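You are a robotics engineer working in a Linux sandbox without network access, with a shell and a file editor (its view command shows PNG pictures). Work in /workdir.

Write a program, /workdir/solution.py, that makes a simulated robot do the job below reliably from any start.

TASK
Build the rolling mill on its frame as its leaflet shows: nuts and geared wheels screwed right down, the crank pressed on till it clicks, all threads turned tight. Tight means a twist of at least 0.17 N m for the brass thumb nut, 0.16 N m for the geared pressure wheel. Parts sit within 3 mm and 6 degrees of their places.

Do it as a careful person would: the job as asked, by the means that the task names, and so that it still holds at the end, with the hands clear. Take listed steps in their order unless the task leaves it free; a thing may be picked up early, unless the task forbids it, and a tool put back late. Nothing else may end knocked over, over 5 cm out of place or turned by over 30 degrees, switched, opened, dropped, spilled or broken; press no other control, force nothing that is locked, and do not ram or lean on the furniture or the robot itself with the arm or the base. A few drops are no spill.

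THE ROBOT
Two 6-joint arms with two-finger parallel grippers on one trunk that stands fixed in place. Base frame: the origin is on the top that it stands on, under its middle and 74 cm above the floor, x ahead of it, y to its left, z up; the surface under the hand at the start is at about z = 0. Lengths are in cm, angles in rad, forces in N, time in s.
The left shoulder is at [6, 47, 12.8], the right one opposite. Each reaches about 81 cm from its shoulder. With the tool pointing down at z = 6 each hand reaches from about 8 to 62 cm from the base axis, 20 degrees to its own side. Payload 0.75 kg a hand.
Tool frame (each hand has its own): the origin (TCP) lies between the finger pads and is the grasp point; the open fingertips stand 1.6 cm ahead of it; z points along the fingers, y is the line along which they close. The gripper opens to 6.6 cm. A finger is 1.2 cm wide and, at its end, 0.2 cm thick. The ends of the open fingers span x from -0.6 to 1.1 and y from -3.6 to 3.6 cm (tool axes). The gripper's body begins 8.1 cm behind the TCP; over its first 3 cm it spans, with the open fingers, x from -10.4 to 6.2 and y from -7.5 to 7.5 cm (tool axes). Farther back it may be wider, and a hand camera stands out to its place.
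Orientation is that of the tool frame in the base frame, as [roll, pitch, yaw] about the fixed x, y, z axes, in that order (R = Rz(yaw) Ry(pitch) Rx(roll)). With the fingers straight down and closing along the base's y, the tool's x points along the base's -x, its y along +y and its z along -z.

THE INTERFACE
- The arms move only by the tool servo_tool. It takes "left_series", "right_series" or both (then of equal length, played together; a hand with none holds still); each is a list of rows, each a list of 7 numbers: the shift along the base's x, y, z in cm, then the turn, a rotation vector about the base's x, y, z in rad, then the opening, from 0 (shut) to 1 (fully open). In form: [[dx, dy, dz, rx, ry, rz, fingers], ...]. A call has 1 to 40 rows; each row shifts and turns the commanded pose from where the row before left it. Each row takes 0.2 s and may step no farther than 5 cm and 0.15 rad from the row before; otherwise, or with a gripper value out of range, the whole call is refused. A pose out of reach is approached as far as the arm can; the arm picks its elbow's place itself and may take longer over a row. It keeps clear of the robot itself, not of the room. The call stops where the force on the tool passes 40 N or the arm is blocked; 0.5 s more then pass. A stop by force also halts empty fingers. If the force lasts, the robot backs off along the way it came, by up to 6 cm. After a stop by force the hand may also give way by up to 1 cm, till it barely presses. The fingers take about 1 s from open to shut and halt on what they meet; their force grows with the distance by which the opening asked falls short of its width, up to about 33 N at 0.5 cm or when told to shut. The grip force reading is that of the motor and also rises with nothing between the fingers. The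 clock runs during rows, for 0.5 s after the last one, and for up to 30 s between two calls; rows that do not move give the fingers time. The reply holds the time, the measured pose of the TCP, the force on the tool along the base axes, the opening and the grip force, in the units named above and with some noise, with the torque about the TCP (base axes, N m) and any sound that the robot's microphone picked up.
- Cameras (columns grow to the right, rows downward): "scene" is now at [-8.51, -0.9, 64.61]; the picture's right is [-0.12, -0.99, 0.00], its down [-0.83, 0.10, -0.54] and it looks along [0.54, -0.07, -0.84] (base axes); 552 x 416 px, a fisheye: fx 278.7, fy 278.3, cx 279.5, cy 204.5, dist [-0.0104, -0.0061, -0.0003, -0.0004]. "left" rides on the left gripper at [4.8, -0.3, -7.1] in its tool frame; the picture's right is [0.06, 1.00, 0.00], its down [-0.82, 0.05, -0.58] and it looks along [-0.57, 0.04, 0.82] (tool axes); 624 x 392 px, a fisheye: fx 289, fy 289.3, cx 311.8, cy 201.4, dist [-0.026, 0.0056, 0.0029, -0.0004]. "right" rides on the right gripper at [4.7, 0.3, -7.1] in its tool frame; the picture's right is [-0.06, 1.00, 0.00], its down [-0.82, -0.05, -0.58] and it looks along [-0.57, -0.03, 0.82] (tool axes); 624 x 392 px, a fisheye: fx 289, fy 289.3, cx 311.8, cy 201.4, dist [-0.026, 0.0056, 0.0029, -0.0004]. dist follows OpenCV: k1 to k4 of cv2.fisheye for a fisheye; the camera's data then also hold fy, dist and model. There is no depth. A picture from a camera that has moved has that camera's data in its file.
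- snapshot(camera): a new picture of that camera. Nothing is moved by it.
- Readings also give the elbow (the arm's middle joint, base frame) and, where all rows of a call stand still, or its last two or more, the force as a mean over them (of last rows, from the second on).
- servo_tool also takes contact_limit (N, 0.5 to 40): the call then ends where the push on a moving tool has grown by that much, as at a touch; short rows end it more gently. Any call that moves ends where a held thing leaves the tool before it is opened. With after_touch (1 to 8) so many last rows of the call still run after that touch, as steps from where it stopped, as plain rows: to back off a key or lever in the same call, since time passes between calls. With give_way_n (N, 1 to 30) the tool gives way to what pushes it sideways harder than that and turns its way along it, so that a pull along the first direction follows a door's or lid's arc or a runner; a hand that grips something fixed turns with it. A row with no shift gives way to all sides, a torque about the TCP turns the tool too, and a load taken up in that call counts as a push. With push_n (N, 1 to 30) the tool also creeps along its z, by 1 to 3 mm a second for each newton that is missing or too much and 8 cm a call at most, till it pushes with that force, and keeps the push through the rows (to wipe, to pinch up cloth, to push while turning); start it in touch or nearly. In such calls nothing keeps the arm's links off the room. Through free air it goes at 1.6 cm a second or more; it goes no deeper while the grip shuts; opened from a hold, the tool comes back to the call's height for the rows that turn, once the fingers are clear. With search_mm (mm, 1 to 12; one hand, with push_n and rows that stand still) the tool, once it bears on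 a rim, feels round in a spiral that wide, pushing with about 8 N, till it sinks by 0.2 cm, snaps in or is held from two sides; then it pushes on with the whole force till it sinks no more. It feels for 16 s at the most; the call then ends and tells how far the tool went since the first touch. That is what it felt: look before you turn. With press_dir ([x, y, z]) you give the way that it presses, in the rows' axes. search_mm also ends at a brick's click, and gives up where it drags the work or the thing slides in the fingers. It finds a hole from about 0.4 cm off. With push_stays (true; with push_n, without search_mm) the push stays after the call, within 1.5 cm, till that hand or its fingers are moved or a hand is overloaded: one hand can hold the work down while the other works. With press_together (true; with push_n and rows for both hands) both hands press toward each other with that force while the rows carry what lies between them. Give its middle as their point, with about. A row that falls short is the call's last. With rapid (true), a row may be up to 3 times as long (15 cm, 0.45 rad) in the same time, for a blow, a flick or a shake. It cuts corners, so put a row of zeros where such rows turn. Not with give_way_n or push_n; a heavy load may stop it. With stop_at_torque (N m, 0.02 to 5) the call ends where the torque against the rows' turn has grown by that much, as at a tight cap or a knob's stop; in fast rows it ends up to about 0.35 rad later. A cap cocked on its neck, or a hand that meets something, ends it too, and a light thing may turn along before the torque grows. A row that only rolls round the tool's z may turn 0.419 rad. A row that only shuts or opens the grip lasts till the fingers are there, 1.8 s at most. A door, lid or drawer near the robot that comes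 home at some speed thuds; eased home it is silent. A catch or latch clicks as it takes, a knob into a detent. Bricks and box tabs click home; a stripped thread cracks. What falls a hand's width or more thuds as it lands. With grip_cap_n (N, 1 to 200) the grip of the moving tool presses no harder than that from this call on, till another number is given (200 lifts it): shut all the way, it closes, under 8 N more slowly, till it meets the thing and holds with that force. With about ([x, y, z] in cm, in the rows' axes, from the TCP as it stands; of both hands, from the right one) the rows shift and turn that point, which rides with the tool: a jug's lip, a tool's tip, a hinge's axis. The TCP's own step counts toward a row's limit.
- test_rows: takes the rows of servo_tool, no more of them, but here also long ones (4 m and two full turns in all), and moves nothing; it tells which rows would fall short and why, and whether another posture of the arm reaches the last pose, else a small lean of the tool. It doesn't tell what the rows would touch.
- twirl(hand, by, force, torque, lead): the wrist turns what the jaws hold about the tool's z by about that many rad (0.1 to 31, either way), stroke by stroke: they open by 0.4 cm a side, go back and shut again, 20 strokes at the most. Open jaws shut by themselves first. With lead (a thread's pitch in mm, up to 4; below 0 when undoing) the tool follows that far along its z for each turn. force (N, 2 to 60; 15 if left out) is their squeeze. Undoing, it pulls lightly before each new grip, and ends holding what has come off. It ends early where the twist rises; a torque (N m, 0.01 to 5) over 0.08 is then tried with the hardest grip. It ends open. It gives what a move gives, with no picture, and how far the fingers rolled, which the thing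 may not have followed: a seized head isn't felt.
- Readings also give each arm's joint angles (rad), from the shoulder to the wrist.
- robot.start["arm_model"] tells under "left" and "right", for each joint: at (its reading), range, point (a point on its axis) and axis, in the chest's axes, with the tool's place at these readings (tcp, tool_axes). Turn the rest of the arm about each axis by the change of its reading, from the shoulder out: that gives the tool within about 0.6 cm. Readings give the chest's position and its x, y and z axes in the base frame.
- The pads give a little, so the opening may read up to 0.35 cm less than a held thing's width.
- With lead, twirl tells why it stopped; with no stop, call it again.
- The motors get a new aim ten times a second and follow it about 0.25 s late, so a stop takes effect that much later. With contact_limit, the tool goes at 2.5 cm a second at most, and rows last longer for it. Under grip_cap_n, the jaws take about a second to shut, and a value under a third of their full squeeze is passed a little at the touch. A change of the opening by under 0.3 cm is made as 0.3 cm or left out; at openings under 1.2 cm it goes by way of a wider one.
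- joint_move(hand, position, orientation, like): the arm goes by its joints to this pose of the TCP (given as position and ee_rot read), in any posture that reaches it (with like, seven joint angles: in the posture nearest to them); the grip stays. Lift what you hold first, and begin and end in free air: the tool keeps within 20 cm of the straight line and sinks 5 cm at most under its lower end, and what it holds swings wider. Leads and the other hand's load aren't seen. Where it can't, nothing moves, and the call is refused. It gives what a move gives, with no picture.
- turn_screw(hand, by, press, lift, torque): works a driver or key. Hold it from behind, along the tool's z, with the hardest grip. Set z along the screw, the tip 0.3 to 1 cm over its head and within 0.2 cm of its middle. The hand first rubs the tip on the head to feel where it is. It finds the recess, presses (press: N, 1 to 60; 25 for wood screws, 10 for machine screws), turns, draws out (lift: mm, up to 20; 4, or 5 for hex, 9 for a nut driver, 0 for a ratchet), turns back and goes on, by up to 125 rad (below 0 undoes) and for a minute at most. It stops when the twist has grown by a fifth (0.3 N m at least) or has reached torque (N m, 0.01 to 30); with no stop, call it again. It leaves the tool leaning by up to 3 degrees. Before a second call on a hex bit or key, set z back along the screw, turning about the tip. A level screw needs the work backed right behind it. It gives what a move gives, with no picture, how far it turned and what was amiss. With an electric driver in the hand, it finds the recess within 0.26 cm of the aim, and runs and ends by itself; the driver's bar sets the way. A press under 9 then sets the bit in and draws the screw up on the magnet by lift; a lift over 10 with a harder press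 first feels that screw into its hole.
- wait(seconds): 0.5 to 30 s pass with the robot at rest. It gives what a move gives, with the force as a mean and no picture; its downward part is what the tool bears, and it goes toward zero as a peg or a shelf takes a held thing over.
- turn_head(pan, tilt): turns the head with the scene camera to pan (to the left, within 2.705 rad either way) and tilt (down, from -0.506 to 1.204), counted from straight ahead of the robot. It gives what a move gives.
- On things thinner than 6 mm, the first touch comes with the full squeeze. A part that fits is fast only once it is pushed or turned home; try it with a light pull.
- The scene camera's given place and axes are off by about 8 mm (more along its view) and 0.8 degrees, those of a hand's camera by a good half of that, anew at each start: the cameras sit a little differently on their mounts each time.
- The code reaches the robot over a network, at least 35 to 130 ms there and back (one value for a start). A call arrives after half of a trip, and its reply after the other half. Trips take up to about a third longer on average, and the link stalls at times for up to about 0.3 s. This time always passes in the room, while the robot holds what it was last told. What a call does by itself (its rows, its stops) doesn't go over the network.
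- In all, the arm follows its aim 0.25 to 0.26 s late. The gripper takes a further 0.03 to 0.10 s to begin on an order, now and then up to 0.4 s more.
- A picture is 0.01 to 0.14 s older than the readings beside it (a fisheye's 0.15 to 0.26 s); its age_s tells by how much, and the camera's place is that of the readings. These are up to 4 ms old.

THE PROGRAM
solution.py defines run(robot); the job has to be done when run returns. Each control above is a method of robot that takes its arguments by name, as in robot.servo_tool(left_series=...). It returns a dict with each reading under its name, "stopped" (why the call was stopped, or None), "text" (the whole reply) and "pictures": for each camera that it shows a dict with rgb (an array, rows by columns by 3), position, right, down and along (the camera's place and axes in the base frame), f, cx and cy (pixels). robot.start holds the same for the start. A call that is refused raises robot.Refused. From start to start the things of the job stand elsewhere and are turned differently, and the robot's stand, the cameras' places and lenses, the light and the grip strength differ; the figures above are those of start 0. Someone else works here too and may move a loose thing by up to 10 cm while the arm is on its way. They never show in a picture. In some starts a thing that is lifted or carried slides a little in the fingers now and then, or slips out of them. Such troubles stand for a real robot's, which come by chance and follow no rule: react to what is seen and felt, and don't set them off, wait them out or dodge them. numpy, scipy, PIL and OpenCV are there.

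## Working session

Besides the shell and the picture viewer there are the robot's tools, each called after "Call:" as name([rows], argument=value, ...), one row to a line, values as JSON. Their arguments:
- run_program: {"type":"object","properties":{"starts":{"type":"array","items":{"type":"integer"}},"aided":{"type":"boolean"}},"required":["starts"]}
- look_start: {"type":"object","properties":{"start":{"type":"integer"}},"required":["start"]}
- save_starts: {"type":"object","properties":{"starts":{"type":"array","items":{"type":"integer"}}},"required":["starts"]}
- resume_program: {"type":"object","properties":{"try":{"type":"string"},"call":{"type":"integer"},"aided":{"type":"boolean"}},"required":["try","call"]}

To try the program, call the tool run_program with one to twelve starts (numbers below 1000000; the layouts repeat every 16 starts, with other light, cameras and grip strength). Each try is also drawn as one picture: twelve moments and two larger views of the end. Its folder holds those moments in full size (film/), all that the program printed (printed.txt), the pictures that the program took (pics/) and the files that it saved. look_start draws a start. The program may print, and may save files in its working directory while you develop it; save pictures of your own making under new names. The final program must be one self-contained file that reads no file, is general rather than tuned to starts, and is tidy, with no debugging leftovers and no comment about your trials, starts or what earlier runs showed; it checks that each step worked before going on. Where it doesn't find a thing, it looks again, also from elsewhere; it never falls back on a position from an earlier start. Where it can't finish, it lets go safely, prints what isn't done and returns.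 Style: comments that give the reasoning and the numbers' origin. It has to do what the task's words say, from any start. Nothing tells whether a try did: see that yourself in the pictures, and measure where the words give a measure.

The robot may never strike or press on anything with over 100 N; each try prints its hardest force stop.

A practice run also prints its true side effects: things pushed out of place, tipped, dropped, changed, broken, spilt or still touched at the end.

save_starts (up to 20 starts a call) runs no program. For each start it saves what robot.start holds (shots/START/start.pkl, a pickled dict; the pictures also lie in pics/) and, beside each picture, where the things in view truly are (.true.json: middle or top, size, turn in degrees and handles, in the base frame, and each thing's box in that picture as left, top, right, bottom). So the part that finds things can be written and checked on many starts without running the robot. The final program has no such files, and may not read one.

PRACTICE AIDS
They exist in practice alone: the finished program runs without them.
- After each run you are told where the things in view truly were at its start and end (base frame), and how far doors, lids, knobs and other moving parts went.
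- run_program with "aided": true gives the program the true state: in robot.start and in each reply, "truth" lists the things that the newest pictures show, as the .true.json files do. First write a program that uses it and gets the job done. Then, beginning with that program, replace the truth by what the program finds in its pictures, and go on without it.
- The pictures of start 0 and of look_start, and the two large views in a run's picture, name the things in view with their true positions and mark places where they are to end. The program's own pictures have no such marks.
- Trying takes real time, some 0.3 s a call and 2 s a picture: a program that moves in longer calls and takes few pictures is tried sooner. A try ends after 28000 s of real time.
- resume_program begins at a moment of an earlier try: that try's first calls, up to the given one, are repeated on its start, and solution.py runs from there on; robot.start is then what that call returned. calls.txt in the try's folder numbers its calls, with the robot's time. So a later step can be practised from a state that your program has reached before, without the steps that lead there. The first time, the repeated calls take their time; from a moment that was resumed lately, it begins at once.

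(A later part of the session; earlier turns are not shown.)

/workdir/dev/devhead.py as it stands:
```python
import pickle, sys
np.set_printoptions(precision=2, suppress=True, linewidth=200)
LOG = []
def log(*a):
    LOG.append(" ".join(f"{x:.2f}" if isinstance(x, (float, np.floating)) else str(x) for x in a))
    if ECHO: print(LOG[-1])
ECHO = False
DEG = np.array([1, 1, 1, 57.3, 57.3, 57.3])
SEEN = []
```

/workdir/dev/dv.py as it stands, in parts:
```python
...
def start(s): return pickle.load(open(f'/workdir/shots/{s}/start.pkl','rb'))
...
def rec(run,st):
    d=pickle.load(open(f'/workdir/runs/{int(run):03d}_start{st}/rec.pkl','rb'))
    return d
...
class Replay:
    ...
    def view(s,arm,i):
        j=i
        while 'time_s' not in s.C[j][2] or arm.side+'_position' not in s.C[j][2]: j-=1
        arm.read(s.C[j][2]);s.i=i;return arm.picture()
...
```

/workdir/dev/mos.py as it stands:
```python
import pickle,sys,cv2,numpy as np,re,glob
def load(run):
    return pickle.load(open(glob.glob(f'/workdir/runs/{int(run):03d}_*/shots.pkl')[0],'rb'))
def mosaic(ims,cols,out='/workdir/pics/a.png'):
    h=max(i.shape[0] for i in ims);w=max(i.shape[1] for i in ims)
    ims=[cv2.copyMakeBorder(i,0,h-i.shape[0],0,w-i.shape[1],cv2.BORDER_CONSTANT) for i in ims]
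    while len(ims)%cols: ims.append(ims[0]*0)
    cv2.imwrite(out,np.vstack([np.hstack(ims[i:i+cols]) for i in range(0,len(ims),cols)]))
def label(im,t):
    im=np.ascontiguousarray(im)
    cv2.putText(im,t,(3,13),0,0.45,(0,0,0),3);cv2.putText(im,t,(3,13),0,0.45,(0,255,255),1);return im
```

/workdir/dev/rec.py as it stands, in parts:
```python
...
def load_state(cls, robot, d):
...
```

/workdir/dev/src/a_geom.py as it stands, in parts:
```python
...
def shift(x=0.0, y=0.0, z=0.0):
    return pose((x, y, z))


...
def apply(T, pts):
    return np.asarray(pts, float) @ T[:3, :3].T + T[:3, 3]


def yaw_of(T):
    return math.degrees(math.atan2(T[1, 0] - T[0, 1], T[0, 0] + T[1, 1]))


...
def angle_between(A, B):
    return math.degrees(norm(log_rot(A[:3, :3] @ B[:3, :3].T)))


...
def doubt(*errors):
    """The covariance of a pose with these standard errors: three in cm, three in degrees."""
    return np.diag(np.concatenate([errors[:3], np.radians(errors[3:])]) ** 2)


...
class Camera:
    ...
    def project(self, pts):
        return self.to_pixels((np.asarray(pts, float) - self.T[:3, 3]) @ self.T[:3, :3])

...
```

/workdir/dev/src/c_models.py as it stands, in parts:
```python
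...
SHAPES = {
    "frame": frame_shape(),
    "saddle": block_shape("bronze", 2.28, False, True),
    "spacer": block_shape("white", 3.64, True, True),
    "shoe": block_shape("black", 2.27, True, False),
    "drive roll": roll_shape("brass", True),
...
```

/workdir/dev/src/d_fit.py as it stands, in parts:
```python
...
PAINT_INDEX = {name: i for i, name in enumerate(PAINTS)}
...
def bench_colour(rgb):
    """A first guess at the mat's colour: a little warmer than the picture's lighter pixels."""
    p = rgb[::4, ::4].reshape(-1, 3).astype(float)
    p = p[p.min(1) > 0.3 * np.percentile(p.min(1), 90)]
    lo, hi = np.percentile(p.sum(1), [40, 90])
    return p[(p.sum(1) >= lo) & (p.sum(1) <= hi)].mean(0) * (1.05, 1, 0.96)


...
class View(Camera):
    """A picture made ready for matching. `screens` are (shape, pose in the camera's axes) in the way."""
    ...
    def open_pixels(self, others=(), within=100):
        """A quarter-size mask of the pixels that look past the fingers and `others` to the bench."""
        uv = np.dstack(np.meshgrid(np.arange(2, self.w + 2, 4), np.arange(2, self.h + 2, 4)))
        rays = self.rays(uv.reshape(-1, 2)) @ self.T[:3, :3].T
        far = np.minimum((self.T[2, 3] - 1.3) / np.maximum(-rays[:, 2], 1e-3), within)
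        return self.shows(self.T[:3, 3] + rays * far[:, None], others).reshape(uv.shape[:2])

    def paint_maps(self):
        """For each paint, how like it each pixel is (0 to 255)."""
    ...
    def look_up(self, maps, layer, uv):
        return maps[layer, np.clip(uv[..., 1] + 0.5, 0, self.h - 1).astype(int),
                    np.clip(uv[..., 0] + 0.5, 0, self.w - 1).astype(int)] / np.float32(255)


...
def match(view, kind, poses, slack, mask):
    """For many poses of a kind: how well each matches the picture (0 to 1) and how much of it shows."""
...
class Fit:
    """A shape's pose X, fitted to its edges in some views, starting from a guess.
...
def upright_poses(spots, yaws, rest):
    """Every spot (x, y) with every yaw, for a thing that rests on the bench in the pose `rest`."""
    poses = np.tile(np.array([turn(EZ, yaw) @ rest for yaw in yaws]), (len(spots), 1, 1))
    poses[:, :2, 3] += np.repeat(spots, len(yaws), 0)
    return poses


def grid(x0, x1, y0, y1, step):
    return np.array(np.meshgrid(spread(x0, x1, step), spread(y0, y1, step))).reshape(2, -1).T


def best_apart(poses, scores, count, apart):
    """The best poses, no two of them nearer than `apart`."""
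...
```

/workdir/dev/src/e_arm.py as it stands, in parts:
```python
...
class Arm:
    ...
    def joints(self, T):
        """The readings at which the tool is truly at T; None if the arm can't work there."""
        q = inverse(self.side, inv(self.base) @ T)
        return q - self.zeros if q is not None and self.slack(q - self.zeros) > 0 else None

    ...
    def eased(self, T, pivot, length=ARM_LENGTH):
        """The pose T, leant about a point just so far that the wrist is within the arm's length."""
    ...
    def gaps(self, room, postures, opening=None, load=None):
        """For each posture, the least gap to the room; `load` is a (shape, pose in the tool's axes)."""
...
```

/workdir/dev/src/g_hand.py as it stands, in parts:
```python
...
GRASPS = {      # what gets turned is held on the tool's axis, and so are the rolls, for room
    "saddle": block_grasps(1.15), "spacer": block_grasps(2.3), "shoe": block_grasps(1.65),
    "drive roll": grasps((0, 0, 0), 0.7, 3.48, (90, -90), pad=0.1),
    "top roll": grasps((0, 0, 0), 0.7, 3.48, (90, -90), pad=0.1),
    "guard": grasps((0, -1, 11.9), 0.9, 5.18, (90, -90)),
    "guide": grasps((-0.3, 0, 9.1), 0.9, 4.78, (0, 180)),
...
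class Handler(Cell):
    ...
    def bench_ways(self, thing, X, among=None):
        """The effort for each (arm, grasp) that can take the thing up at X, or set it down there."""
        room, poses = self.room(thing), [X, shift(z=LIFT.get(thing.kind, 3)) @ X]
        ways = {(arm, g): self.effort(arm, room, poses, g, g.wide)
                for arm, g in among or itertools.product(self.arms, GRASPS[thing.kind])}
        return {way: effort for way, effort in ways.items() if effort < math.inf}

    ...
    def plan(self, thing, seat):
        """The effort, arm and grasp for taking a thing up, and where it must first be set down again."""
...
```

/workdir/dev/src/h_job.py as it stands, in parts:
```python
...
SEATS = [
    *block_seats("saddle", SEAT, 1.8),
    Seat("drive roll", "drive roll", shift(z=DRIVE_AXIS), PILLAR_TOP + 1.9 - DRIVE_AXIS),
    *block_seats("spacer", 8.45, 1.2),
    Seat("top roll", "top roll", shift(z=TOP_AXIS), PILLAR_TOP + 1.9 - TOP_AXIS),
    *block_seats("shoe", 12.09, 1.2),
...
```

```bash
cd /workdir/dev && cat src/c_models.py; cat dv.py rec.py; cat lg; cat ed.py
```

```text
from b_shape import *  # DEV
# ------------------------------------------------------------------------------------------------
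# The kit, measured from close pictures to about 0.3 mm.  The mill's axes: origin on the bench
# midway between the four pillars, x from the feed guide's side to the back, y toward the gears.
# Each part is drawn as it sits in the mill, but for the crank, which is drawn lying flat.
# ------------------------------------------------------------------------------------------------
ALONG_Y = turn(EX, 90)      # for a prism whose outline is in x and z; its length runs along -y
SIGNS = (1, -1)
PLATE_TOP, SEAT, PILLAR_TOP, STUD_TOP, POST_TOP, PIN_TOP = 1.17, 6.17, 14.8, 17.2, 4.82, 2.15
HOUSING_Y, STUD_X, POST_X, PIN_X, PIN_Y = 4.1, 2.7, -5.6, 1.5, 8.9


def frame_shape():
    parts = [box(-8.42, 5.4, -9.42, 10.72, 0, PLATE_TOP, "blue"),
             box(-2.81, 2.81, -3.3, 3.3, PLATE_TOP, 5.0, "blue"),
             box(POST_X - 0.6, POST_X + 0.6, -0.6, 0.6, PLATE_TOP, POST_TOP, "steel")]
    for s in SIGNS:
        parts += [box(-1.55, 1.55, s * 3.3, s * 4.89, PLATE_TOP, SEAT, "blue"),
                  rod(0.26, PLATE_TOP, PIN_TOP - 0.05, "steel", s * PIN_X, PIN_Y)]
        for u in SIGNS:     # long studs stand on one diagonal, short dowels on the other
            parts += [box(u * 1.55, u * 3.69, s * 3.3, s * 4.89, PLATE_TOP, PILLAR_TOP, "blue"),
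                      rod(0.29, PILLAR_TOP, 17.05 if u != s else 15.34, "steel", u * STUD_X, s * HOUSING_Y),
                      rod(0.64, PLATE_TOP, 1.62, "steel", -1.4 + u * 5.6, 0.6 + s * 8.6)]
    return Shape(parts, gap=0.2)


def block_shape(paint, height, groove_below, groove_above):
    """A bearing block: a body with half-round grooves and four flanges that straddle the pillars."""
    outline = ([(-1.5, 0)] + (arc(0.85, 0, -0.03, 178, 2, 11) if groove_below else [])
               + [(1.5, 0), (1.5, height)]
               + (arc(0.85, 0, height + 0.03, -2, -178, 11) if groove_above else []) + [(-1.5, height)])
    flanges = [box(u * 1.5, u * 1.985, s * 0.875, s * 1.155, 0, height, paint) for u in SIGNS for s in SIGNS]
    return Shape([Prism([outline], -1.155, 1.155, paint, ALONG_Y)] + flanges)


def roll_shape(gear_paint, with_stub):
    """A barrel with four wire grooves, its two journals, its gear and perhaps the crank's stub."""
    def piece(r, y0, y1, paint="steel"):
        return rod(r, -y1, -y0, paint, T=ALONG_Y)
    lands = [piece(1.74, *span) for span in ((-0.48, 2.78), (-1.1, -0.73), (-1.62, -1.3), (-2.15, -1.79), (-2.78, -2.27))]
    return Shape(lands + [piece(0.8, 2.78, 5.6), piece(0.8, -5.4, -2.78), piece(1.9, 5.6, 6.79, gear_paint)]
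                 + [piece(0.58, -7.35, -5.4)] * with_stub, vague=[piece(1.68, -2.3, -0.4)])


def wheel_shape():
    tooth = ((2.53, -0.24, 0), (2.83, -0.11, 0), (2.83, 0.11, 0), (2.53, 0.24, 0))
    rim = np.vstack([apply(turn(EZ, 360 * k / 22), tooth)[:, :2] for k in range(22)])
    return Shape([rod(0.48, 0, 4.47, "steel"), rod(0.88, 5.86, 6.0, "black"), Prism([rim], 4.47, 5.86, "steel")])


def guard_shape():
    foot = Prism([rect(-2.59, 2.59, -0.12, 2.3)] + [hole(0.34, s * PIN_X, 1.2) for s in SIGNS], 0, 0.47, "yellow")
    return Shape([foot, box(-2.59, 2.59, -0.4, -0.12, 0, 13.12, "yellow"),
                  box(-2.59, 2.59, -2.22, -0.12, 13.12, 13.39, "yellow")]
                 + [box(s * 2.31, s * 2.59, -2.22, -0.4, 0, 13.12, "yellow") for s in SIGNS], gap=0.15)


def guide_shape():
    return Shape([box(-1.6, 1.6, -2, 2, 0, 0.48, "steel"), box(-1.09, 1.09, -1.18, 1.18, 0.48, 8.62, "steel"),
                  box(-1.36, 3.48, -2.39, 2.39, 8.62, 8.96, "steel")]
                 + [box(-1.36, 2.79, s * 2.13, s * 2.39, 8.96, 9.54, "steel") for s in SIGNS], gap=0.15)


def bridge_shape():
    ends = [Prism([rect(-3.79, 3.79, s * 2.9, s * 5.3), hole(0.5, 0, s * HOUSING_Y)]
                  + [hole(0.33, u * STUD_X, s * HOUSING_Y) for u in SIGNS], 0.02, 1.17, "blue") for s in SIGNS]
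    return Shape(ends + [box(-1.8, 1.8, -2.9, 2.9, 0.02, 1.17, "blue"), rod(0.38, 1.17, 4.7, "steel")])


def tee_shape():
    return Shape([rod(0.83, 0, 2.77, "brass"), rod(0.69, 4.18, 7.35, "brass"),
                  rod(0.52, -3.19, 3.19, "black", 0, 6.6, turn(EZ, 90) @ ALONG_Y)],
                 vague=[rod(1.42, 2.77, 4.18, "brass")])


def crank_shape():
    return Shape([Prism([ring(1.18), hole(0.62)], 0, 2.0, "black"), box(0.88, 6.5, -0.79, 0.79, 0.12, 0.67, "black"),
                  rod(0.85, 0.67, 5.6, "red", 5.68, 0)])


def cradle_shape():
    """The rolls' wooden rest; their barrels lie at x = -3.3 and 3.3."""
    parts = [box(-6, 6, -4.75, 4.75, 0, 0.55, "wood")]
    for s in SIGNS:
        parts.append(box(-5.3, 5.3, s * 3.6, s * 4.75, 0.55, 2, "wood"))
        parts += [box(c + u * 0.9, c + u * 1.62, s * 3.6, s * 4.75, 2, 2.9, "wood") for c in (3.3, -3.3) for u in SIGNS]
    return Shape(parts, gap=0.25)


SHAPES = {
    "frame": frame_shape(),
    "saddle": block_shape("bronze", 2.28, False, True),
    "spacer": block_shape("white", 3.64, True, True),
    "shoe": block_shape("black", 2.27, True, False),
    "drive roll": roll_shape("brass", True),
    "top roll": roll_shape("black", False),
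    "guard": guard_shape(),
    "guide": guide_shape(),
    "bridge": bridge_shape(),
    "nut": Shape([Prism([ring(1.135), hole(0.3)], 0.3, 1.4, "brass")]),
    "wheel": wheel_shape(),
    "tee": tee_shape(),
    "crank": crank_shape(),
    "cradle": cradle_shape(),
    "holder": Shape([Prism([rect(-2.7, 2.7, -9.5, 9.5), hole(0.55, 0, 7), hole(0.55, 0, -7)], 0, 2.78, "wood")], gap=0.25),
}

IN_CRADLE = {"cradle": np.eye(4), "drive roll": shift(-3.3, 0, 2.74), "top roll": shift(3.3, 0, 2.74)}
SHAPES["rolls"] = Shape([Prism(q.loops, q.lo[2], q.hi[2], q.paint, X @ q.T)
                         for kind, X in IN_CRADLE.items() for q in SHAPES[kind].prisms], gap=0.25)
SHAPES["rolls"].core = next(q for q in SHAPES["rolls"].prisms if q.paint == "brass")
SHAPES["wheel"].core = next(q for q in SHAPES["wheel"].prisms if q.paint == "black")
TURN_PERIOD = {"saddle": 180, "spacer": 180, "shoe": 180, "bridge": 180, "tee": 180, "cradle": 180, "holder": 180,
               "nut": 1, "wheel": 360 / 22}      # after what turn about its z a kind looks the same again

TIP, PAD_X, FULL_OPENING = 1.6, 0.33, 6.6     # the fingertips' middle lies at tool z = TIP, x = PAD_X


class Fingers:
    """Both fingers at a given opening, in the tool's axes: wedges, measured in the hand's picture."""

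    def __init__(self, opening):
        self.half = opening / 2
        self.middle = vec(PAD_X, 0, TIP)

    def corner(self, s, back, outer, near):
        """A point on one of a finger's four long edges, `back` cm behind its tip."""
        return vec(0.825 + 0.197 * back if near else -0.163 - 0.362 * back,
                   s * (self.half + (0.177 + 0.446 * back if outer else 0.102 * back)), TIP - back)

    def seen_edges(self, eye):
        p, t = [], []
        for s in SIGNS:
            for a, b, n in (((0.1, 0, 0), (7, 0, 0), 50), ((0.1, 1, 1), (5, 1, 1), 50), ((0, 0, 0), (0, 0, 1), 12)):
                a, b = self.corner(s, *a), self.corner(s, *b)
                p += [a + k * (b - a) for k in spread(0, 1, 1 / n)]
                t += [unit(b - a)] * n
        return np.array(p), np.array(t), np.ones(len(p), bool)

    def hull(self):
        """Points over the fingers, with their knuckles and the carriages behind those."""
        points = []
        for s, outer, back in itertools.product(SIGNS, (0, 1), (0, 0.6, 1.2, 1.9, 2.6, 3.4, 4.2, 5, 5.8, 6.6, 7.6, 8.6, 9.6)):
            a, b = (self.corner(s, min(back, 6.6), outer, near) for near in (0, 1))
            points += [(x, a[1], TIP - back) for x in np.linspace(a[0], 2.8 if back > 5 else b[0], 2 + outer)]
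        return np.array(points)

    def hides(self, pts, eye, margin=0.06):
        hidden = np.zeros(len(pts), bool)
        for s in SIGNS:
            flanks = [(0, -s, -0.102, self.half), (0, s, 0.446, -self.half - 0.177), (-1, 0, 0.362, -0.163)]
            wedge = flanks + [(1, 0, 0.197, -0.825), (0, 0, 1, 0), (0, 0, -1, -12)]
            knuckle = flanks + [(1, 0, 0, -2.9), (0, 0, 1, 5.3), (0.7, 0, 0.7, 2.3), (0, 0, -1, -12)]
            for planes in (np.array(wedge), np.array(knuckle)):
                a = (pts - TIP * EZ) @ planes[:, :3].T + planes[:, 3] - margin
                b = (eye - TIP * EZ) @ planes[:, :3].T + planes[:, 3] - margin
                t = a / (a - b + 1e-12)
                enter = np.where(a > 0, np.where(b < 0, t, 2), 0).max(1)
                hidden |= enter < np.where((a <= 0) & (b > 0), t, 1).min(1)
        return hidden


import sys; sys.path.insert(0,'/workdir/dev/src')
import glob,os,importlib
globals().update({k:v for k,v in vars(importlib.import_module(os.path.basename(sorted(glob.glob("/workdir/dev/src/[a-z]_*.py"))[-1])[:-3])).items() if not k.startswith("__")})
from mos import *
np.set_printoptions(precision=2,suppress=True,linewidth=170)
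def start(s): return pickle.load(open(f'/workdir/shots/{s}/start.pkl','rb'))
COL=[(0,0,255),(0,255,0),(255,0,255),(255,128,0),(0,255,255)]
def over(v,items,z=1,box=None,others=(),flip=True):
    im=(255*(v.rgb[:,:,::-1]/255.)**0.8).astype(np.uint8);x0,y0,x1,y1=box or (0,0,v.w,v.h)
    im=cv2.warpAffine(im,np.array([[z,0,-x0*z],[0,z,-y0*z]],float),(int((x1-x0)*z),int((y1-y0)*z)),flags=cv2.INTER_CUBIC)
    for k,(sh,X) in enumerate(items):
        p=visible_edges(v,sh,X,[o for j,o in enumerate(items) if j!=k]+list(others))[0]
        for u in ((v.project(apply(X,p))-[x0,y0])*z).round().astype(int):
            if 0<=u[0]<im.shape[1] and 0<=u[1]<im.shape[0]: im[u[1]:u[1]+(2 if z>2 else 1),u[0]:u[0]+(2 if z>2 else 1)]=COL[k%5]
    return np.ascontiguousarray(im[::-1,::-1]) if flip else im
def rec(run,st):
    d=pickle.load(open(f'/workdir/runs/{int(run):03d}_start{st}/rec.pkl','rb'))
    return d
def pic(r,c=None):
    p=r['pictures'][c or list(r['pictures'])[0]]
    return {**p,'rgb':cv2.imdecode(p['rgb'],1)}
def unpack(r): return {**r,'pictures':{c:pic(r,c) for c in r['pictures']}}
class Replay:
    def __init__(s,run,st):
        s.d=rec(run,st);s.C=s.d['calls'];s.start=unpack(s.C[0][2])
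    def view(s,arm,i):
        j=i
        while 'time_s' not in s.C[j][2] or arm.side+'_position' not in s.C[j][2]: j-=1
        arm.read(s.C[j][2]);s.i=i;return arm.picture()
    def snapshot(s,camera): return unpack(s.C[s.i][2])
NAMES={'saddle':'saddle','drive':'drive roll','spacer':'spacer','top roll':'top roll','shoe':'shoe','bridge':'bridge','tee':'tee','guard':'guard','guide':'guide','nut':'nut','wheel':'wheel'}
def truth(r,base=np.eye(4)):
    out=[]
    for t in r.get('truth',[]):
        k=[v for n,v in NAMES.items() if n in t['name']]
        if not k: continue
        k=k[0];yaw=t['yaw']+(0 if 'roll' in k else -90 if k in('bridge','tee') else 90);sh=SHAPES[k]
        out.append((k,base@pose(t['centre'])@turn(EZ,yaw)@pose(-sh.middle+(0.15*EZ if k=='nut' else 0))))
    return out
exec(open('/workdir/dev/rec.py').read())
def true_base(base):
    b=inv(base)[1,3]; return shift(-32,-round((b-3)/10)*10-3)
def seen(d):
    out={}
    for i,T,M,w,things in d['seen']:
        n,kw,r=d['calls'][i];a=[a for a in d['state']['arms'] if a['side']==kw['camera']][0]
        out[i]=(r,a['white'],T,M,w,things)
    return out
def sview(s):
    r,white,T,M,w,things=s;v=View(pic(r),white).placed(T);v.screens=[(Fingers(w),inv(M))];return v,[(SHAPES[k],X) for k,X in things if X is not None]
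class Recorder:
    """DEV: records all calls."""
    def __init__(s, robot):
        s.r = robot; s.start = robot.start; s.Refused = robot.Refused; s.calls = [("start", {}, s.pack(robot.start))]; s.t0 = time.time(); s.c0 = time.process_time(); s.t = 0; s.np = 0; s.marks = {}; s.offset = 0
    def pack(s, r):
        r = dict(r); r["pictures"] = {c: {**p, "rgb": cv2.imencode(".png", p["rgb"])[1]} for c, p in r.get("pictures", {}).items()}; return r
    def __getattr__(s, name):
        def f(**kw):
            try: r = getattr(s.r, name)(**kw)
            except s.Refused as e:
                log("REFUSED", name, e); raise
            s.calls.append((name, kw, s.pack(r))); s.t = r.get("time_s", s.t)
            if name == "snapshot": s.np += 1; log(f"#{len(s.calls)-1} snap {kw['camera']} t={s.t}")
            else:
                extra = [l for l in r["text"].split("\n") if l and not l.startswith(("left_", "right_", "chest", "head pan", "time_s", "left joints", "right joints", "stops so far"))]
                if extra or r["stopped"]: log(f"#{len(s.calls)-1} {name} t={s.t}", r["stopped"], "|", " / ".join(extra))
            return r
        return f
    def mark(s, name, cell):
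        s.marks[name] = (len(s.calls) - 1 + s.offset, dump_state(cell))
    def save(s, **more):
        pickle.dump(dict(calls=s.calls, marks=s.marks, **more), open("rec.pkl", "wb")); open("log.txt", "w").write("\n".join(LOG) + "\n")
        print(f"sim {s.t} real {time.time()-s.t0:.0f} cpu {time.process_time()-s.c0:.0f} calls {len(s.calls)} pics {s.np} at {time.strftime('%H:%M:%S')}")
def dump_state(cell):
    arms = [{k: v for k, v in vars(a).items() if k not in ("robot", "held", "reply")} | {"held": a.held and cell.things.index(a.held)} for a in cell.arms]
    return copy.deepcopy(dict(base=cell.base, arms=arms, things=[{k: v for k, v in vars(t).items() if k != "shape"} for t in cell.things], parked=[a in cell.parked for a in cell.arms]))
def load_state(cls, robot, d):
    d = copy.deepcopy(d); cell = cls.__new__(cls); cell.robot, cell.base = robot, d["base"]
    cell.things = [Thing(t["kind"]) for t in d["things"]]
    for t, v in zip(cell.things, d["things"]): vars(t).update(v)
    cell.arms = [Arm.__new__(Arm) for _ in d["arms"]]
    for a, v in zip(cell.arms, d["arms"]):
        vars(a).update(v); a.robot = robot; a.held = a.held and cell.things[a.held]
    cell.parked = {a for a, p in zip(cell.arms, d["parked"]) if p}
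    return cell
#!/bin/bash
# lg run start from-pattern [exclude] [n]
grep -hv "^#.*snap\|^find\|^plan\|^go\|^frame${4:+\\|$4}" /workdir/runs/$(printf %03d $1)_*start$2/log.txt | sed -n "/$3/,\$p" | sed -E 's/ +/ /g; s/([ [-])0\./\1./g; s/; the commanded pose.*//' | cut -c1-420 | head -${5:-60}
def sub(f,*pairs):
    p='/workdir/dev/src/'+f+'.py' if '.' not in f else f;s=open(p).read()
    for a,b in zip(pairs[::2],pairs[1::2]):
        assert s.count(a)==1,(s.count(a),a);s=s.replace(a,b)
    open(p,'w').write(s)
def between(f,a,b,new):
    p='/workdir/dev/src/'+f+'.py';s=open(p).read();i=s.index(a);j=s.index(b,i) if b else len(s)
    open(p,'w').write(s[:i]+new+s[j:])
```

```bash
cd /workdir/dev && grep -n "^def \|^class \|^    def \|^[A-Z_, ]* = " src/a_geom.py src/b_shape.py | cut -d: -f3- | cut -c1-150; cat t24.py; cat t28.py
```

```text
EX, EY, EZ = np.eye(3)
def vec(*a):
def norm(v):
def unit(v):
def wrap(deg, period=360.0):
def exp_rot(w):
def log_rot(R):
def pose(p=(0, 0, 0), R=None):
    T = np.eye(4)
def shift(x=0.0, y=0.0, z=0.0):
def turn(axis, deg):
def flat(x, y, yaw, z=0.0):
def inv(T):
def apply(T, pts):
def yaw_of(T):
def tilt_of(T):
def angle_between(A, B):
def twist(d):
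def untwist(T):
def adjoint(T):
    R = T[:3, :3]
def doubt(*errors):
def blend(A, B, s):
    R = exp_rot(s * log_rot(B[:3, :3] @ A[:3, :3].T)) @ A[:3, :3]
DOWN = pose(R=np.diag([-1.0, 1.0, -1.0]))   # fingers down, closing along y, camera on the -x side
class Camera:
    def __init__(self, picture):
    def _bend(self, theta):
    def to_pixels(self, pc):
    def project(self, pts):
    def rays(self, uv):
    def on_plane(self, uv, z=0.0):
SHOULDER = {"left": vec(6, 47, 12.8), "right": vec(6, -47, 12.8)}
ROLL_JOINTS = (0, 3, 5)                      # waist, forearm and hand; the other three bend
ROLL_SIGN = {"left": -1.0, "right": 1.0}     # the left arm's roll joints count the other way
UPPER_ARM, FOREARM, HAND = vec(5.955, 0, 30.0), 30.0, 19.98
JOINT_MIN = vec(-3.054, -1.815, 0.035, -3.054, -1.833, -3.054)
JOINT_MAX = vec(3.054, 1.222, 3.107, 3.054, 2.199, 3.054)
def link_poses(side, q):
        L = np.tile(pose(step), q.shape[:-1] + (1, 1))
        T = T @ L
def forward(side, q):
def jacobian(side, q, about):
def inverse(side, T):
    W = (exp_rot(EZ * bearing) @ exp_rot(EY * (q1 + q2))).T @ T[:3, :3]
class Prism:
    def __init__(self, loops, z0, z1, paint, T=None):
    def _covers(self, p):
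    def holds(self, pts):
    def hides(self, pts, eye):
    def edges(self, gap):
    def skin(self, gap):
def spread(a, b, gap):
def rect(x0, x1, y0, y1):
def arc(r, x, y, a0, a1, n):
def ring(r, x=0.0, y=0.0):
def hole(r, x=0.0, y=0.0):
def box(x0, x1, y0, y1, z0, z1, paint):
def rod(r, z0, z1, paint, x=0.0, y=0.0, T=None):
class Shape:
    def __init__(self, prisms, vague=(), gap=0.12):
    def holds(self, pts):
    def hides(self, pts, eye):
    def seen_edges(self, eye):
    def seen_skin(self, eye):
def hidden_by(others, pts, eye):
class Room:
    FAR = 3.0       # gaps wider than this are not told apart
    def __init__(self, placed):
    def gaps(self, pts, radii=0.0):
from dv import *
import a_geom;a_geom.ECHO=False
for st in map(int,sys.argv[1:]):
    d=rec(9,st) if st else rec(12,0);c=load_state(Job,None,d["state"] if st else d["marks"]["gear side saddle"][1]);out=[];t0=time.time()
    for seat in SEATS:
        plans=[(c.plan(t,seat),t) for t in c.things if t.kind==seat.kind and not t.fitted and t.X is not None]
        plans=[(*p,t) for p,t in plans if p]
        if not plans: out.append(f"{seat.kind}:NONE[{LOG[-1][-24:]}]");t=[t for t in c.things if t.kind==seat.kind and not t.fitted][0]
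        else:
            e,arm,g,relay,t=min(plans,key=lambda p:p[0]);out.append(f"{seat.kind}:{arm.side[0]}{g.lean}{'R' if relay is not None else ''}({e:.0f})")
        t.X,t.fitted=seat.X,True
    print(st,round(time.time()-t0),' '.join(out))
from dv import *
# crop round a point in the views that show it
a=sys.argv[1:];d=rec(a[0],a[1]);S=seen(d);p=vec(*map(float,a[2].split(',')));ims=[]
for i in (map(int,a[4:]) if a[4:] else S):
    v,items=sview(S[i])
    if not v.shows(p[None])[0]: continue
    u=v.project(p);far=norm(v.T[:3,3]-p);r=float(a[3])*289/far
    print(i,far,v.T[:3,3])
    ims.append(label(over(v,[],200/r,(u[0]-r,u[1]-r,u[0]+r,u[1]+r))[:399,:399],str(i)))
mosaic(ims[:6],3)
```

Call:
save_starts(starts=[17,18,19,20,21,22,23,24,25,26,27,28,29,30,31,32,33,34,35,36])

```text
shots/17: start.pkl, pics/000_scene.true.json, pics/000_right.true.json, pics/000_left.true.json
shots/18: start.pkl, pics/000_scene.true.json, pics/000_right.true.json, pics/000_left.true.json
shots/19: start.pkl, pics/000_scene.true.json, pics/000_right.true.json, pics/000_left.true.json
shots/20: start.pkl, pics/000_scene.true.json, pics/000_right.true.json, pics/000_left.true.json
shots/21: start.pkl, pics/000_scene.true.json, pics/000_right.true.json, pics/000_left.true.json
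shots/22: start.pkl, pics/000_scene.true.json, pics/000_right.true.json, pics/000_left.true.json
shots/23: start.pkl, pics/000_scene.true.json, pics/000_right.true.json, pics/000_left.true.json
shots/24: start.pkl, pics/000_scene.true.json, pics/000_right.true.json, pics/000_left.true.json
shots/25: start.pkl, pics/000_scene.true.json, pics/000_right.true.json, pics/000_left.true.json
shots/26: start.pkl, pics/000_scene.true.json, pics/000_right.true.json, pics/000_left.true.json
shots/27: start.pkl, pics/000_scene.true.json, pics/000_right.true.json, pics/000_left.true.json
shots/28: start.pkl, pics/000_scene.true.json, pics/000_right.true.json, pics/000_left.true.json
shots/29: start.pkl, pics/000_scene.true.json, pics/000_right.true.json, pics/000_left.true.json
shots/30: start.pkl, pics/000_scene.true.json, pics/000_right.true.json, pics/000_left.true.json
shots/31: start.pkl, pics/000_scene.true.json, pics/000_right.true.json, pics/000_left.true.json
shots/32: start.pkl, pics/000_scene.true.json, pics/000_right.true.json, pics/000_left.true.json
shots/33: start.pkl, pics/000_scene.true.json, pics/000_right.true.json, pics/000_left.true.json
shots/34: start.pkl, pics/000_scene.true.json, pics/000_right.true.json, pics/000_left.true.json
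shots/35: start.pkl, pics/000_scene.true.json, pics/000_right.true.json, pics/000_left.true.json
shots/36: start.pkl, pics/000_scene.true.json, pics/000_right.true.json, pics/000_left.true.json
```

```bash
cd /workdir/dev && cat > t40.py <<'E'
from dv import *
import a_geom;a_geom.ECHO=False
for s in sorted(int(x) for x in os.listdir('/workdir/shots')):
    p=start(s)['pictures']['scene'];view=View(p,bench_colour(p['rgb']))
    spots = grid(5, 65, -45, 45, 1.0)
    blue = cv2.blur(view.paint_maps()[PAINT_INDEX["blue"]], (25, 25))[None]
    v=view.look_up(blue, 0, view.project(np.column_stack([spots, np.full(len(spots), 3)])))
    spots = spots[v > min(0.4,v.max()*.8)]
    poses = upright_poses(spots, range(0, 360, 6), np.eye(4))
    score, shown = match(view, "frame", poses, 2, view.open_pixels())
    fits = [Fit([view], SHAPES["frame"], X, doubt(2, 2, 1, 1, 1, 8)) for X, _ in best_apart(poses, score * shown, 3, 1.5)]
    f=max(fits,key=lambda f:f.quality)
    print(s,s%16,'%.2f'%v.max(),'q %.2f e %.2f c %.2f'%(f.quality,f.edges,f.colour),f.X[:3,3],round(yaw_of(f.X),1))
E
python t40.py
```

```text
0 0 1.00 q 0.40 e 0.48 c 0.80 [33.1   2.67 -0.65] 0.6
1 1 0.96 q 0.27 e 0.46 c 0.50 [32.19  3.85 -1.64] 0.6
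2 2 1.00 q 0.38 e 0.47 c 0.78 [33.35  2.58 -0.33] -0.0
3 3 1.00 q 0.39 e 0.46 c 0.83 [33.47 -8.33 -0.79] -0.4
4 4 1.00 q 0.37 e 0.46 c 0.78 [31.86 13.59  0.43] -0.1
5 5 1.00 q 0.38 e 0.47 c 0.77 [32.09  3.53 -1.14] -0.1
6 6 1.00 q 0.41 e 0.49 c 0.80 [30.94  2.71  0.35] 0.1
7 7 0.95 q 0.30 e 0.43 c 0.65 [29.97 -6.2  -1.65] 0.4
8 8 1.00 q 0.34 e 0.44 c 0.73 [32.64 -6.48 -0.14] -0.2
9 9 1.00 q 0.31 e 0.44 c 0.64 [32.32  2.73 -0.22] 0.7
10 10 0.97 q 0.32 e 0.44 c 0.67 [32.47 14.59  0.44] 0.2
11 11 1.00 q 0.40 e 0.49 c 0.77 [32.77  4.83 -1.43] 0.1
12 12 0.93 q 0.33 e 0.49 c 0.62 [32.57 -7.6   0.35] 0.0
13 13 1.00 q 0.40 e 0.51 c 0.76 [32.19  2.48  0.22] 0.0
14 14 1.00 q 0.34 e 0.44 c 0.72 [32.88 24.34 -0.84] 0.5
15 15 1.00 q 0.38 e 0.47 c 0.76 [29.76  3.99 -0.88] 0.5
17 1 0.89 q 0.21 e 0.45 c 0.38 [32.87  2.35  1.11] -0.2
18 2 1.00 q 0.40 e 0.49 c 0.80 [32.97  3.88  0.11] -0.4
19 3 1.00 q 0.44 e 0.51 c 0.84 [32.08 -8.93  0.14] -0.3
20 4 1.00 q 0.34 e 0.42 c 0.77 [31.01 12.37  0.83] -0.6
21 5 1.00 q 0.41 e 0.49 c 0.80 [31.88  2.16  0.16] -0.7
22 6 0.98 q 0.35 e 0.47 c 0.70 [32.79  3.21 -1.22] 0.3
23 7 0.98 q 0.36 e 0.47 c 0.73 [32.42 -6.48  0.73] 0.8
24 8 0.95 q 0.25 e 0.43 c 0.51 [32.7  -6.4  -1.73] 0.5
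25 9 0.99 q 0.30 e 0.44 c 0.63 [31.95  4.42 -0.73] -0.7
26 10 1.00 q 0.36 e 0.44 c 0.80 [33.16 13.32  1.82] 0.3
27 11 1.00 q 0.37 e 0.46 c 0.77 [32.42  3.07  0.36] -0.1
28 12 1.00 q 0.42 e 0.51 c 0.81 [32.08 -7.07 -0.94] 0.3
29 13 1.00 q 0.39 e 0.49 c 0.75 [31.72  2.82 -0.78] -0.0
30 14 1.00 q 0.35 e 0.44 c 0.75 [32.77 23.24 -0.44] -0.4
31 15 1.00 q 0.42 e 0.49 c 0.81 [32.44  2.5   0.63] -0.0
32 0 0.99 q 0.40 e 0.48 c 0.80 [32.15  2.97 -2.  ] 0.0
33 1 0.95 q 0.25 e 0.45 c 0.47 [32.35  3.22 -0.21] 0.1
34 2 1.00 q 0.41 e 0.49 c 0.82 [31.35  2.19 -0.92] 0.1
35 3 1.00 q 0.37 e 0.45 c 0.78 [32.91 -6.17  0.07] 0.3
36 4 1.00 q 0.39 e 0.48 c 0.79 [32.55 12.75  0.25] 0.4
```

View /workdir/shots/17/pics/000_scene.png

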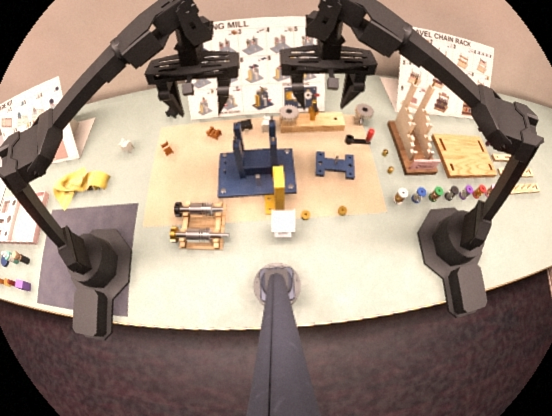

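```bash
cd /workdir/dev && cat > t41.py <<'E'
from dv import *
import a_geom;a_geom.ECHO=False
d=rec(15,0);print({k:v[0] for k,v in rec(15,4)['marks'].items()})
c=load_state(Job,None,d['marks']['crank side nut'][1]);seat=SEATS[12]
t=[t for t in c.things if t.kind=='nut' and not t.fitted][0];print(t.X[:3,3],c.plan(t,seat),LOG[-1])
room=c.room(t)
for arm in c.arms:
  for g in GRASPS['nut'][:1]:
    for h in (0,seat.entry+.7):
        X=seat.X@shift(z=h);T=arm.eased(X@g.T,apply(X,g.point));q=arm.joints(T)
        print(arm.side,h,angle_between(T,X@g.T),q, q is not None and arm.gaps(room,q,g.loose))
print([(w[0].side,w[1].lean,round(e,1)) for w,e in c.bench_ways(t,t.X).items()])
E
python t41.py; ./lg 15 14 "===== gear side shoe" "XXX" 24
```

```text
{'gear side saddle': 30, 'crank side saddle': 50, 'drive roll': 74, 'gear side spacer': 103, 'crank side spacer': 123, 'top roll': 143, 'gear side shoe': 167, 'crank side shoe': 187, 'gear guard': 219, 'feed guide': 265, 'bridge': 287, 'gear side nut': 325, 'crank side nut': 460, 'gear side wheel': 578, 'crank side wheel': 662}
[ -4.64 -16.12   0.02] None plan crank side nut picks 76 ends 0 both 0
left 0 4.553058988340328 [1.02 0.79 0.5  0.03 1.79 1.04] [0.06]
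left 1.7 6.788036554258821 [1.02 0.75 0.5  0.03 1.77 1.04] [0.67]
right 0 0.0 [ 1.02  0.78  0.52 -0.02  1.83  1.01] [0.06]
right 1.7 1.8919711823693885 [ 1.02  0.76  0.5  -0.02  1.84  1.01] [0.87]
[('left', 12, np.float64(2.2)), ('left', 24, np.float64(1.8)), ('left', 12, np.float64(3.1)), ('left', 24, np.float64(1.5)), ('left', 36, np.float64(2.2)), ('left', 48, np.float64(3.3)), ('left', 36, np.float64(4.4)), ('left', -12, np.float64(2.2)), ('left', -24, np.float64(1.8)), ('left', -12, np.float64(2.1)), ('left', -24, np.float64(1.8)), ('left', -12, np.float64(3.3)), ('left', -24, np.float64(1.9)), ('right', 0, np.float64(0.5)), ('right', 12, np.float64(0.6)), ('right', -12, np.float64(0.9)), ('right', 24, np.float64(1.1)), ('right', -24, np.float64(1.8)), ('right', 36, np.float64(1.9)), ('right', 48, np.float64(3.5)), ('right', 0, np.float64(0.5)), ('right', 12, np.float64(0.6)), ('right', -12, np.float64(0.9)), ('right', 24, np.float64(1.1)), ('right', -24, np.float64(1.9)), ('right', 0, np.float64(0.5)), ('right', -12, np.float64(0.9)), ('right', -24, np.float64(2.2)), ('right', 0, np.float64(0.5)), ('right', -12, np.float64(0.9)), ('right', -24, np.float64(1.9)), ('right', 0, np.float64(0.5)), ('right', 12, np.float64(0.6)), ('right', -12, np.float64(0.9)), ('right', 24, np.float64(1.2)), ('right', -24, np.float64(1.8)), ('right', 0, np.float64(0.5)), ('right', 12, np.float64(0.7)), ('right', -12, np.float64(0.9)), ('right', 24, np.float64(1.1)), ('right', -24, np.float64(1.8)), ('right', 36, np.float64(1.9)), ('right', 48, np.float64(3.1)), ('right', 0, np.float64(0.6)), ('right', 12, np.float64(0.8)), ('right', -12, np.float64(0.9)), ('right', 24, np.float64(1.2)), ('right', -24, np.float64(1.9)), ('right', 36, np.float64(2.0)), ('right', 48, np.float64(3.1)), ('right',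 0, np.float64(0.8)), ('right', 12, np.float64(0.9)), ('right', -12, np.float64(1.2)), ('right', 24, np.float64(1.5)), ('right', -24, np.float64(2.1)), ('right', 36, np.float64(2.3)), ('right', 48, np.float64(3.3)), ('right', 0, np.float64(0.7)), ('right', 12, np.float64(0.9)), ('right', -12, np.float64(1.1)), ('right', 24, np.float64(1.4)), ('right', -24, np.float64(2.1)), ('right', 36, np.float64(2.2)), ('right', 48, np.float64(3.4)), ('right', 0, np.float64(0.6)), ('right', 12, np.float64(0.7)), ('right', -12, np.float64(0.9)), ('right', 24, np.float64(1.2)), ('right', -24, np.float64(1.8)), ('right', 36, np.float64(2.0)), ('right', 48, np.float64(3.2)), ('right', 0, np.float64(0.5)), ('right', 12, np.float64(0.7)), ('right', -12, np.float64(0.9)), ('right', 24, np.float64(1.1)), ('right', -24, np.float64(1.8))]
===== gear side shoe 270.10
fetch gear side shoe left lean 0 [11.18 20.07 .02] relay False
locate shoe .62 .96 [ .05 .05 -. -.07 -.02 .15]
locate shoe .63 .92 [ .04 -.03 -.04 -.12 -.01 .04]
pick error [ .04 -.02 1.63]
grip 2.27 2.31 33.00
lifted [-.04 -.09 3.1 ] [.0, -.2, -3.9]
held shoe .53 .97 176.00 [ . -.01 .01 .14 -.64 -.07]
#166 servo_tool t=285.7 stopped in row 8 (left hand): the held thing left the tool
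 held alternatives .21 .17 .22 .18
held shoe .21 .53 106.00 [-.01 -.01 .03 .29 -.87 -.05]
steer [ .06 -.06 -.15 -.04 -.05 .09] [-.4, -.1, 1.9] .00
 held alternatives .18 .28 .38 .40
held shoe .40 .55 70.50 [ -.01 .02 1.27 .75 -16.78 -.24]
offer [-.39 -.06 -1.33 .75 16.73 .15]
steer [-.16 .1 .19 .1 .15 -. ] [-3.7, 1.2, -1.3] .00
 held alternatives .22 .33 .35 .29
held shoe .33 .62 69.00 [-.55 .09 .95 -.62 -9.21 -.6 ]
offer [-.81 -.04 -.92 -.68 9.45 .21]
steer [ .03 .05 -.05 .13 -. -.08] [-4.2, 1.7, -1.2] .00
 held alternatives .19 .27 .29 .25
held shoe .27 .79 50.00 [-1.04 .07 .21 -.44 -7.31 .17]
offer [-1.31 -.01 -.73 -.05 7.29 -.54]
steer [ .01 -.06 .01 -.32 .03 -.13] [-4.2, 3.4, -.9] .00
```

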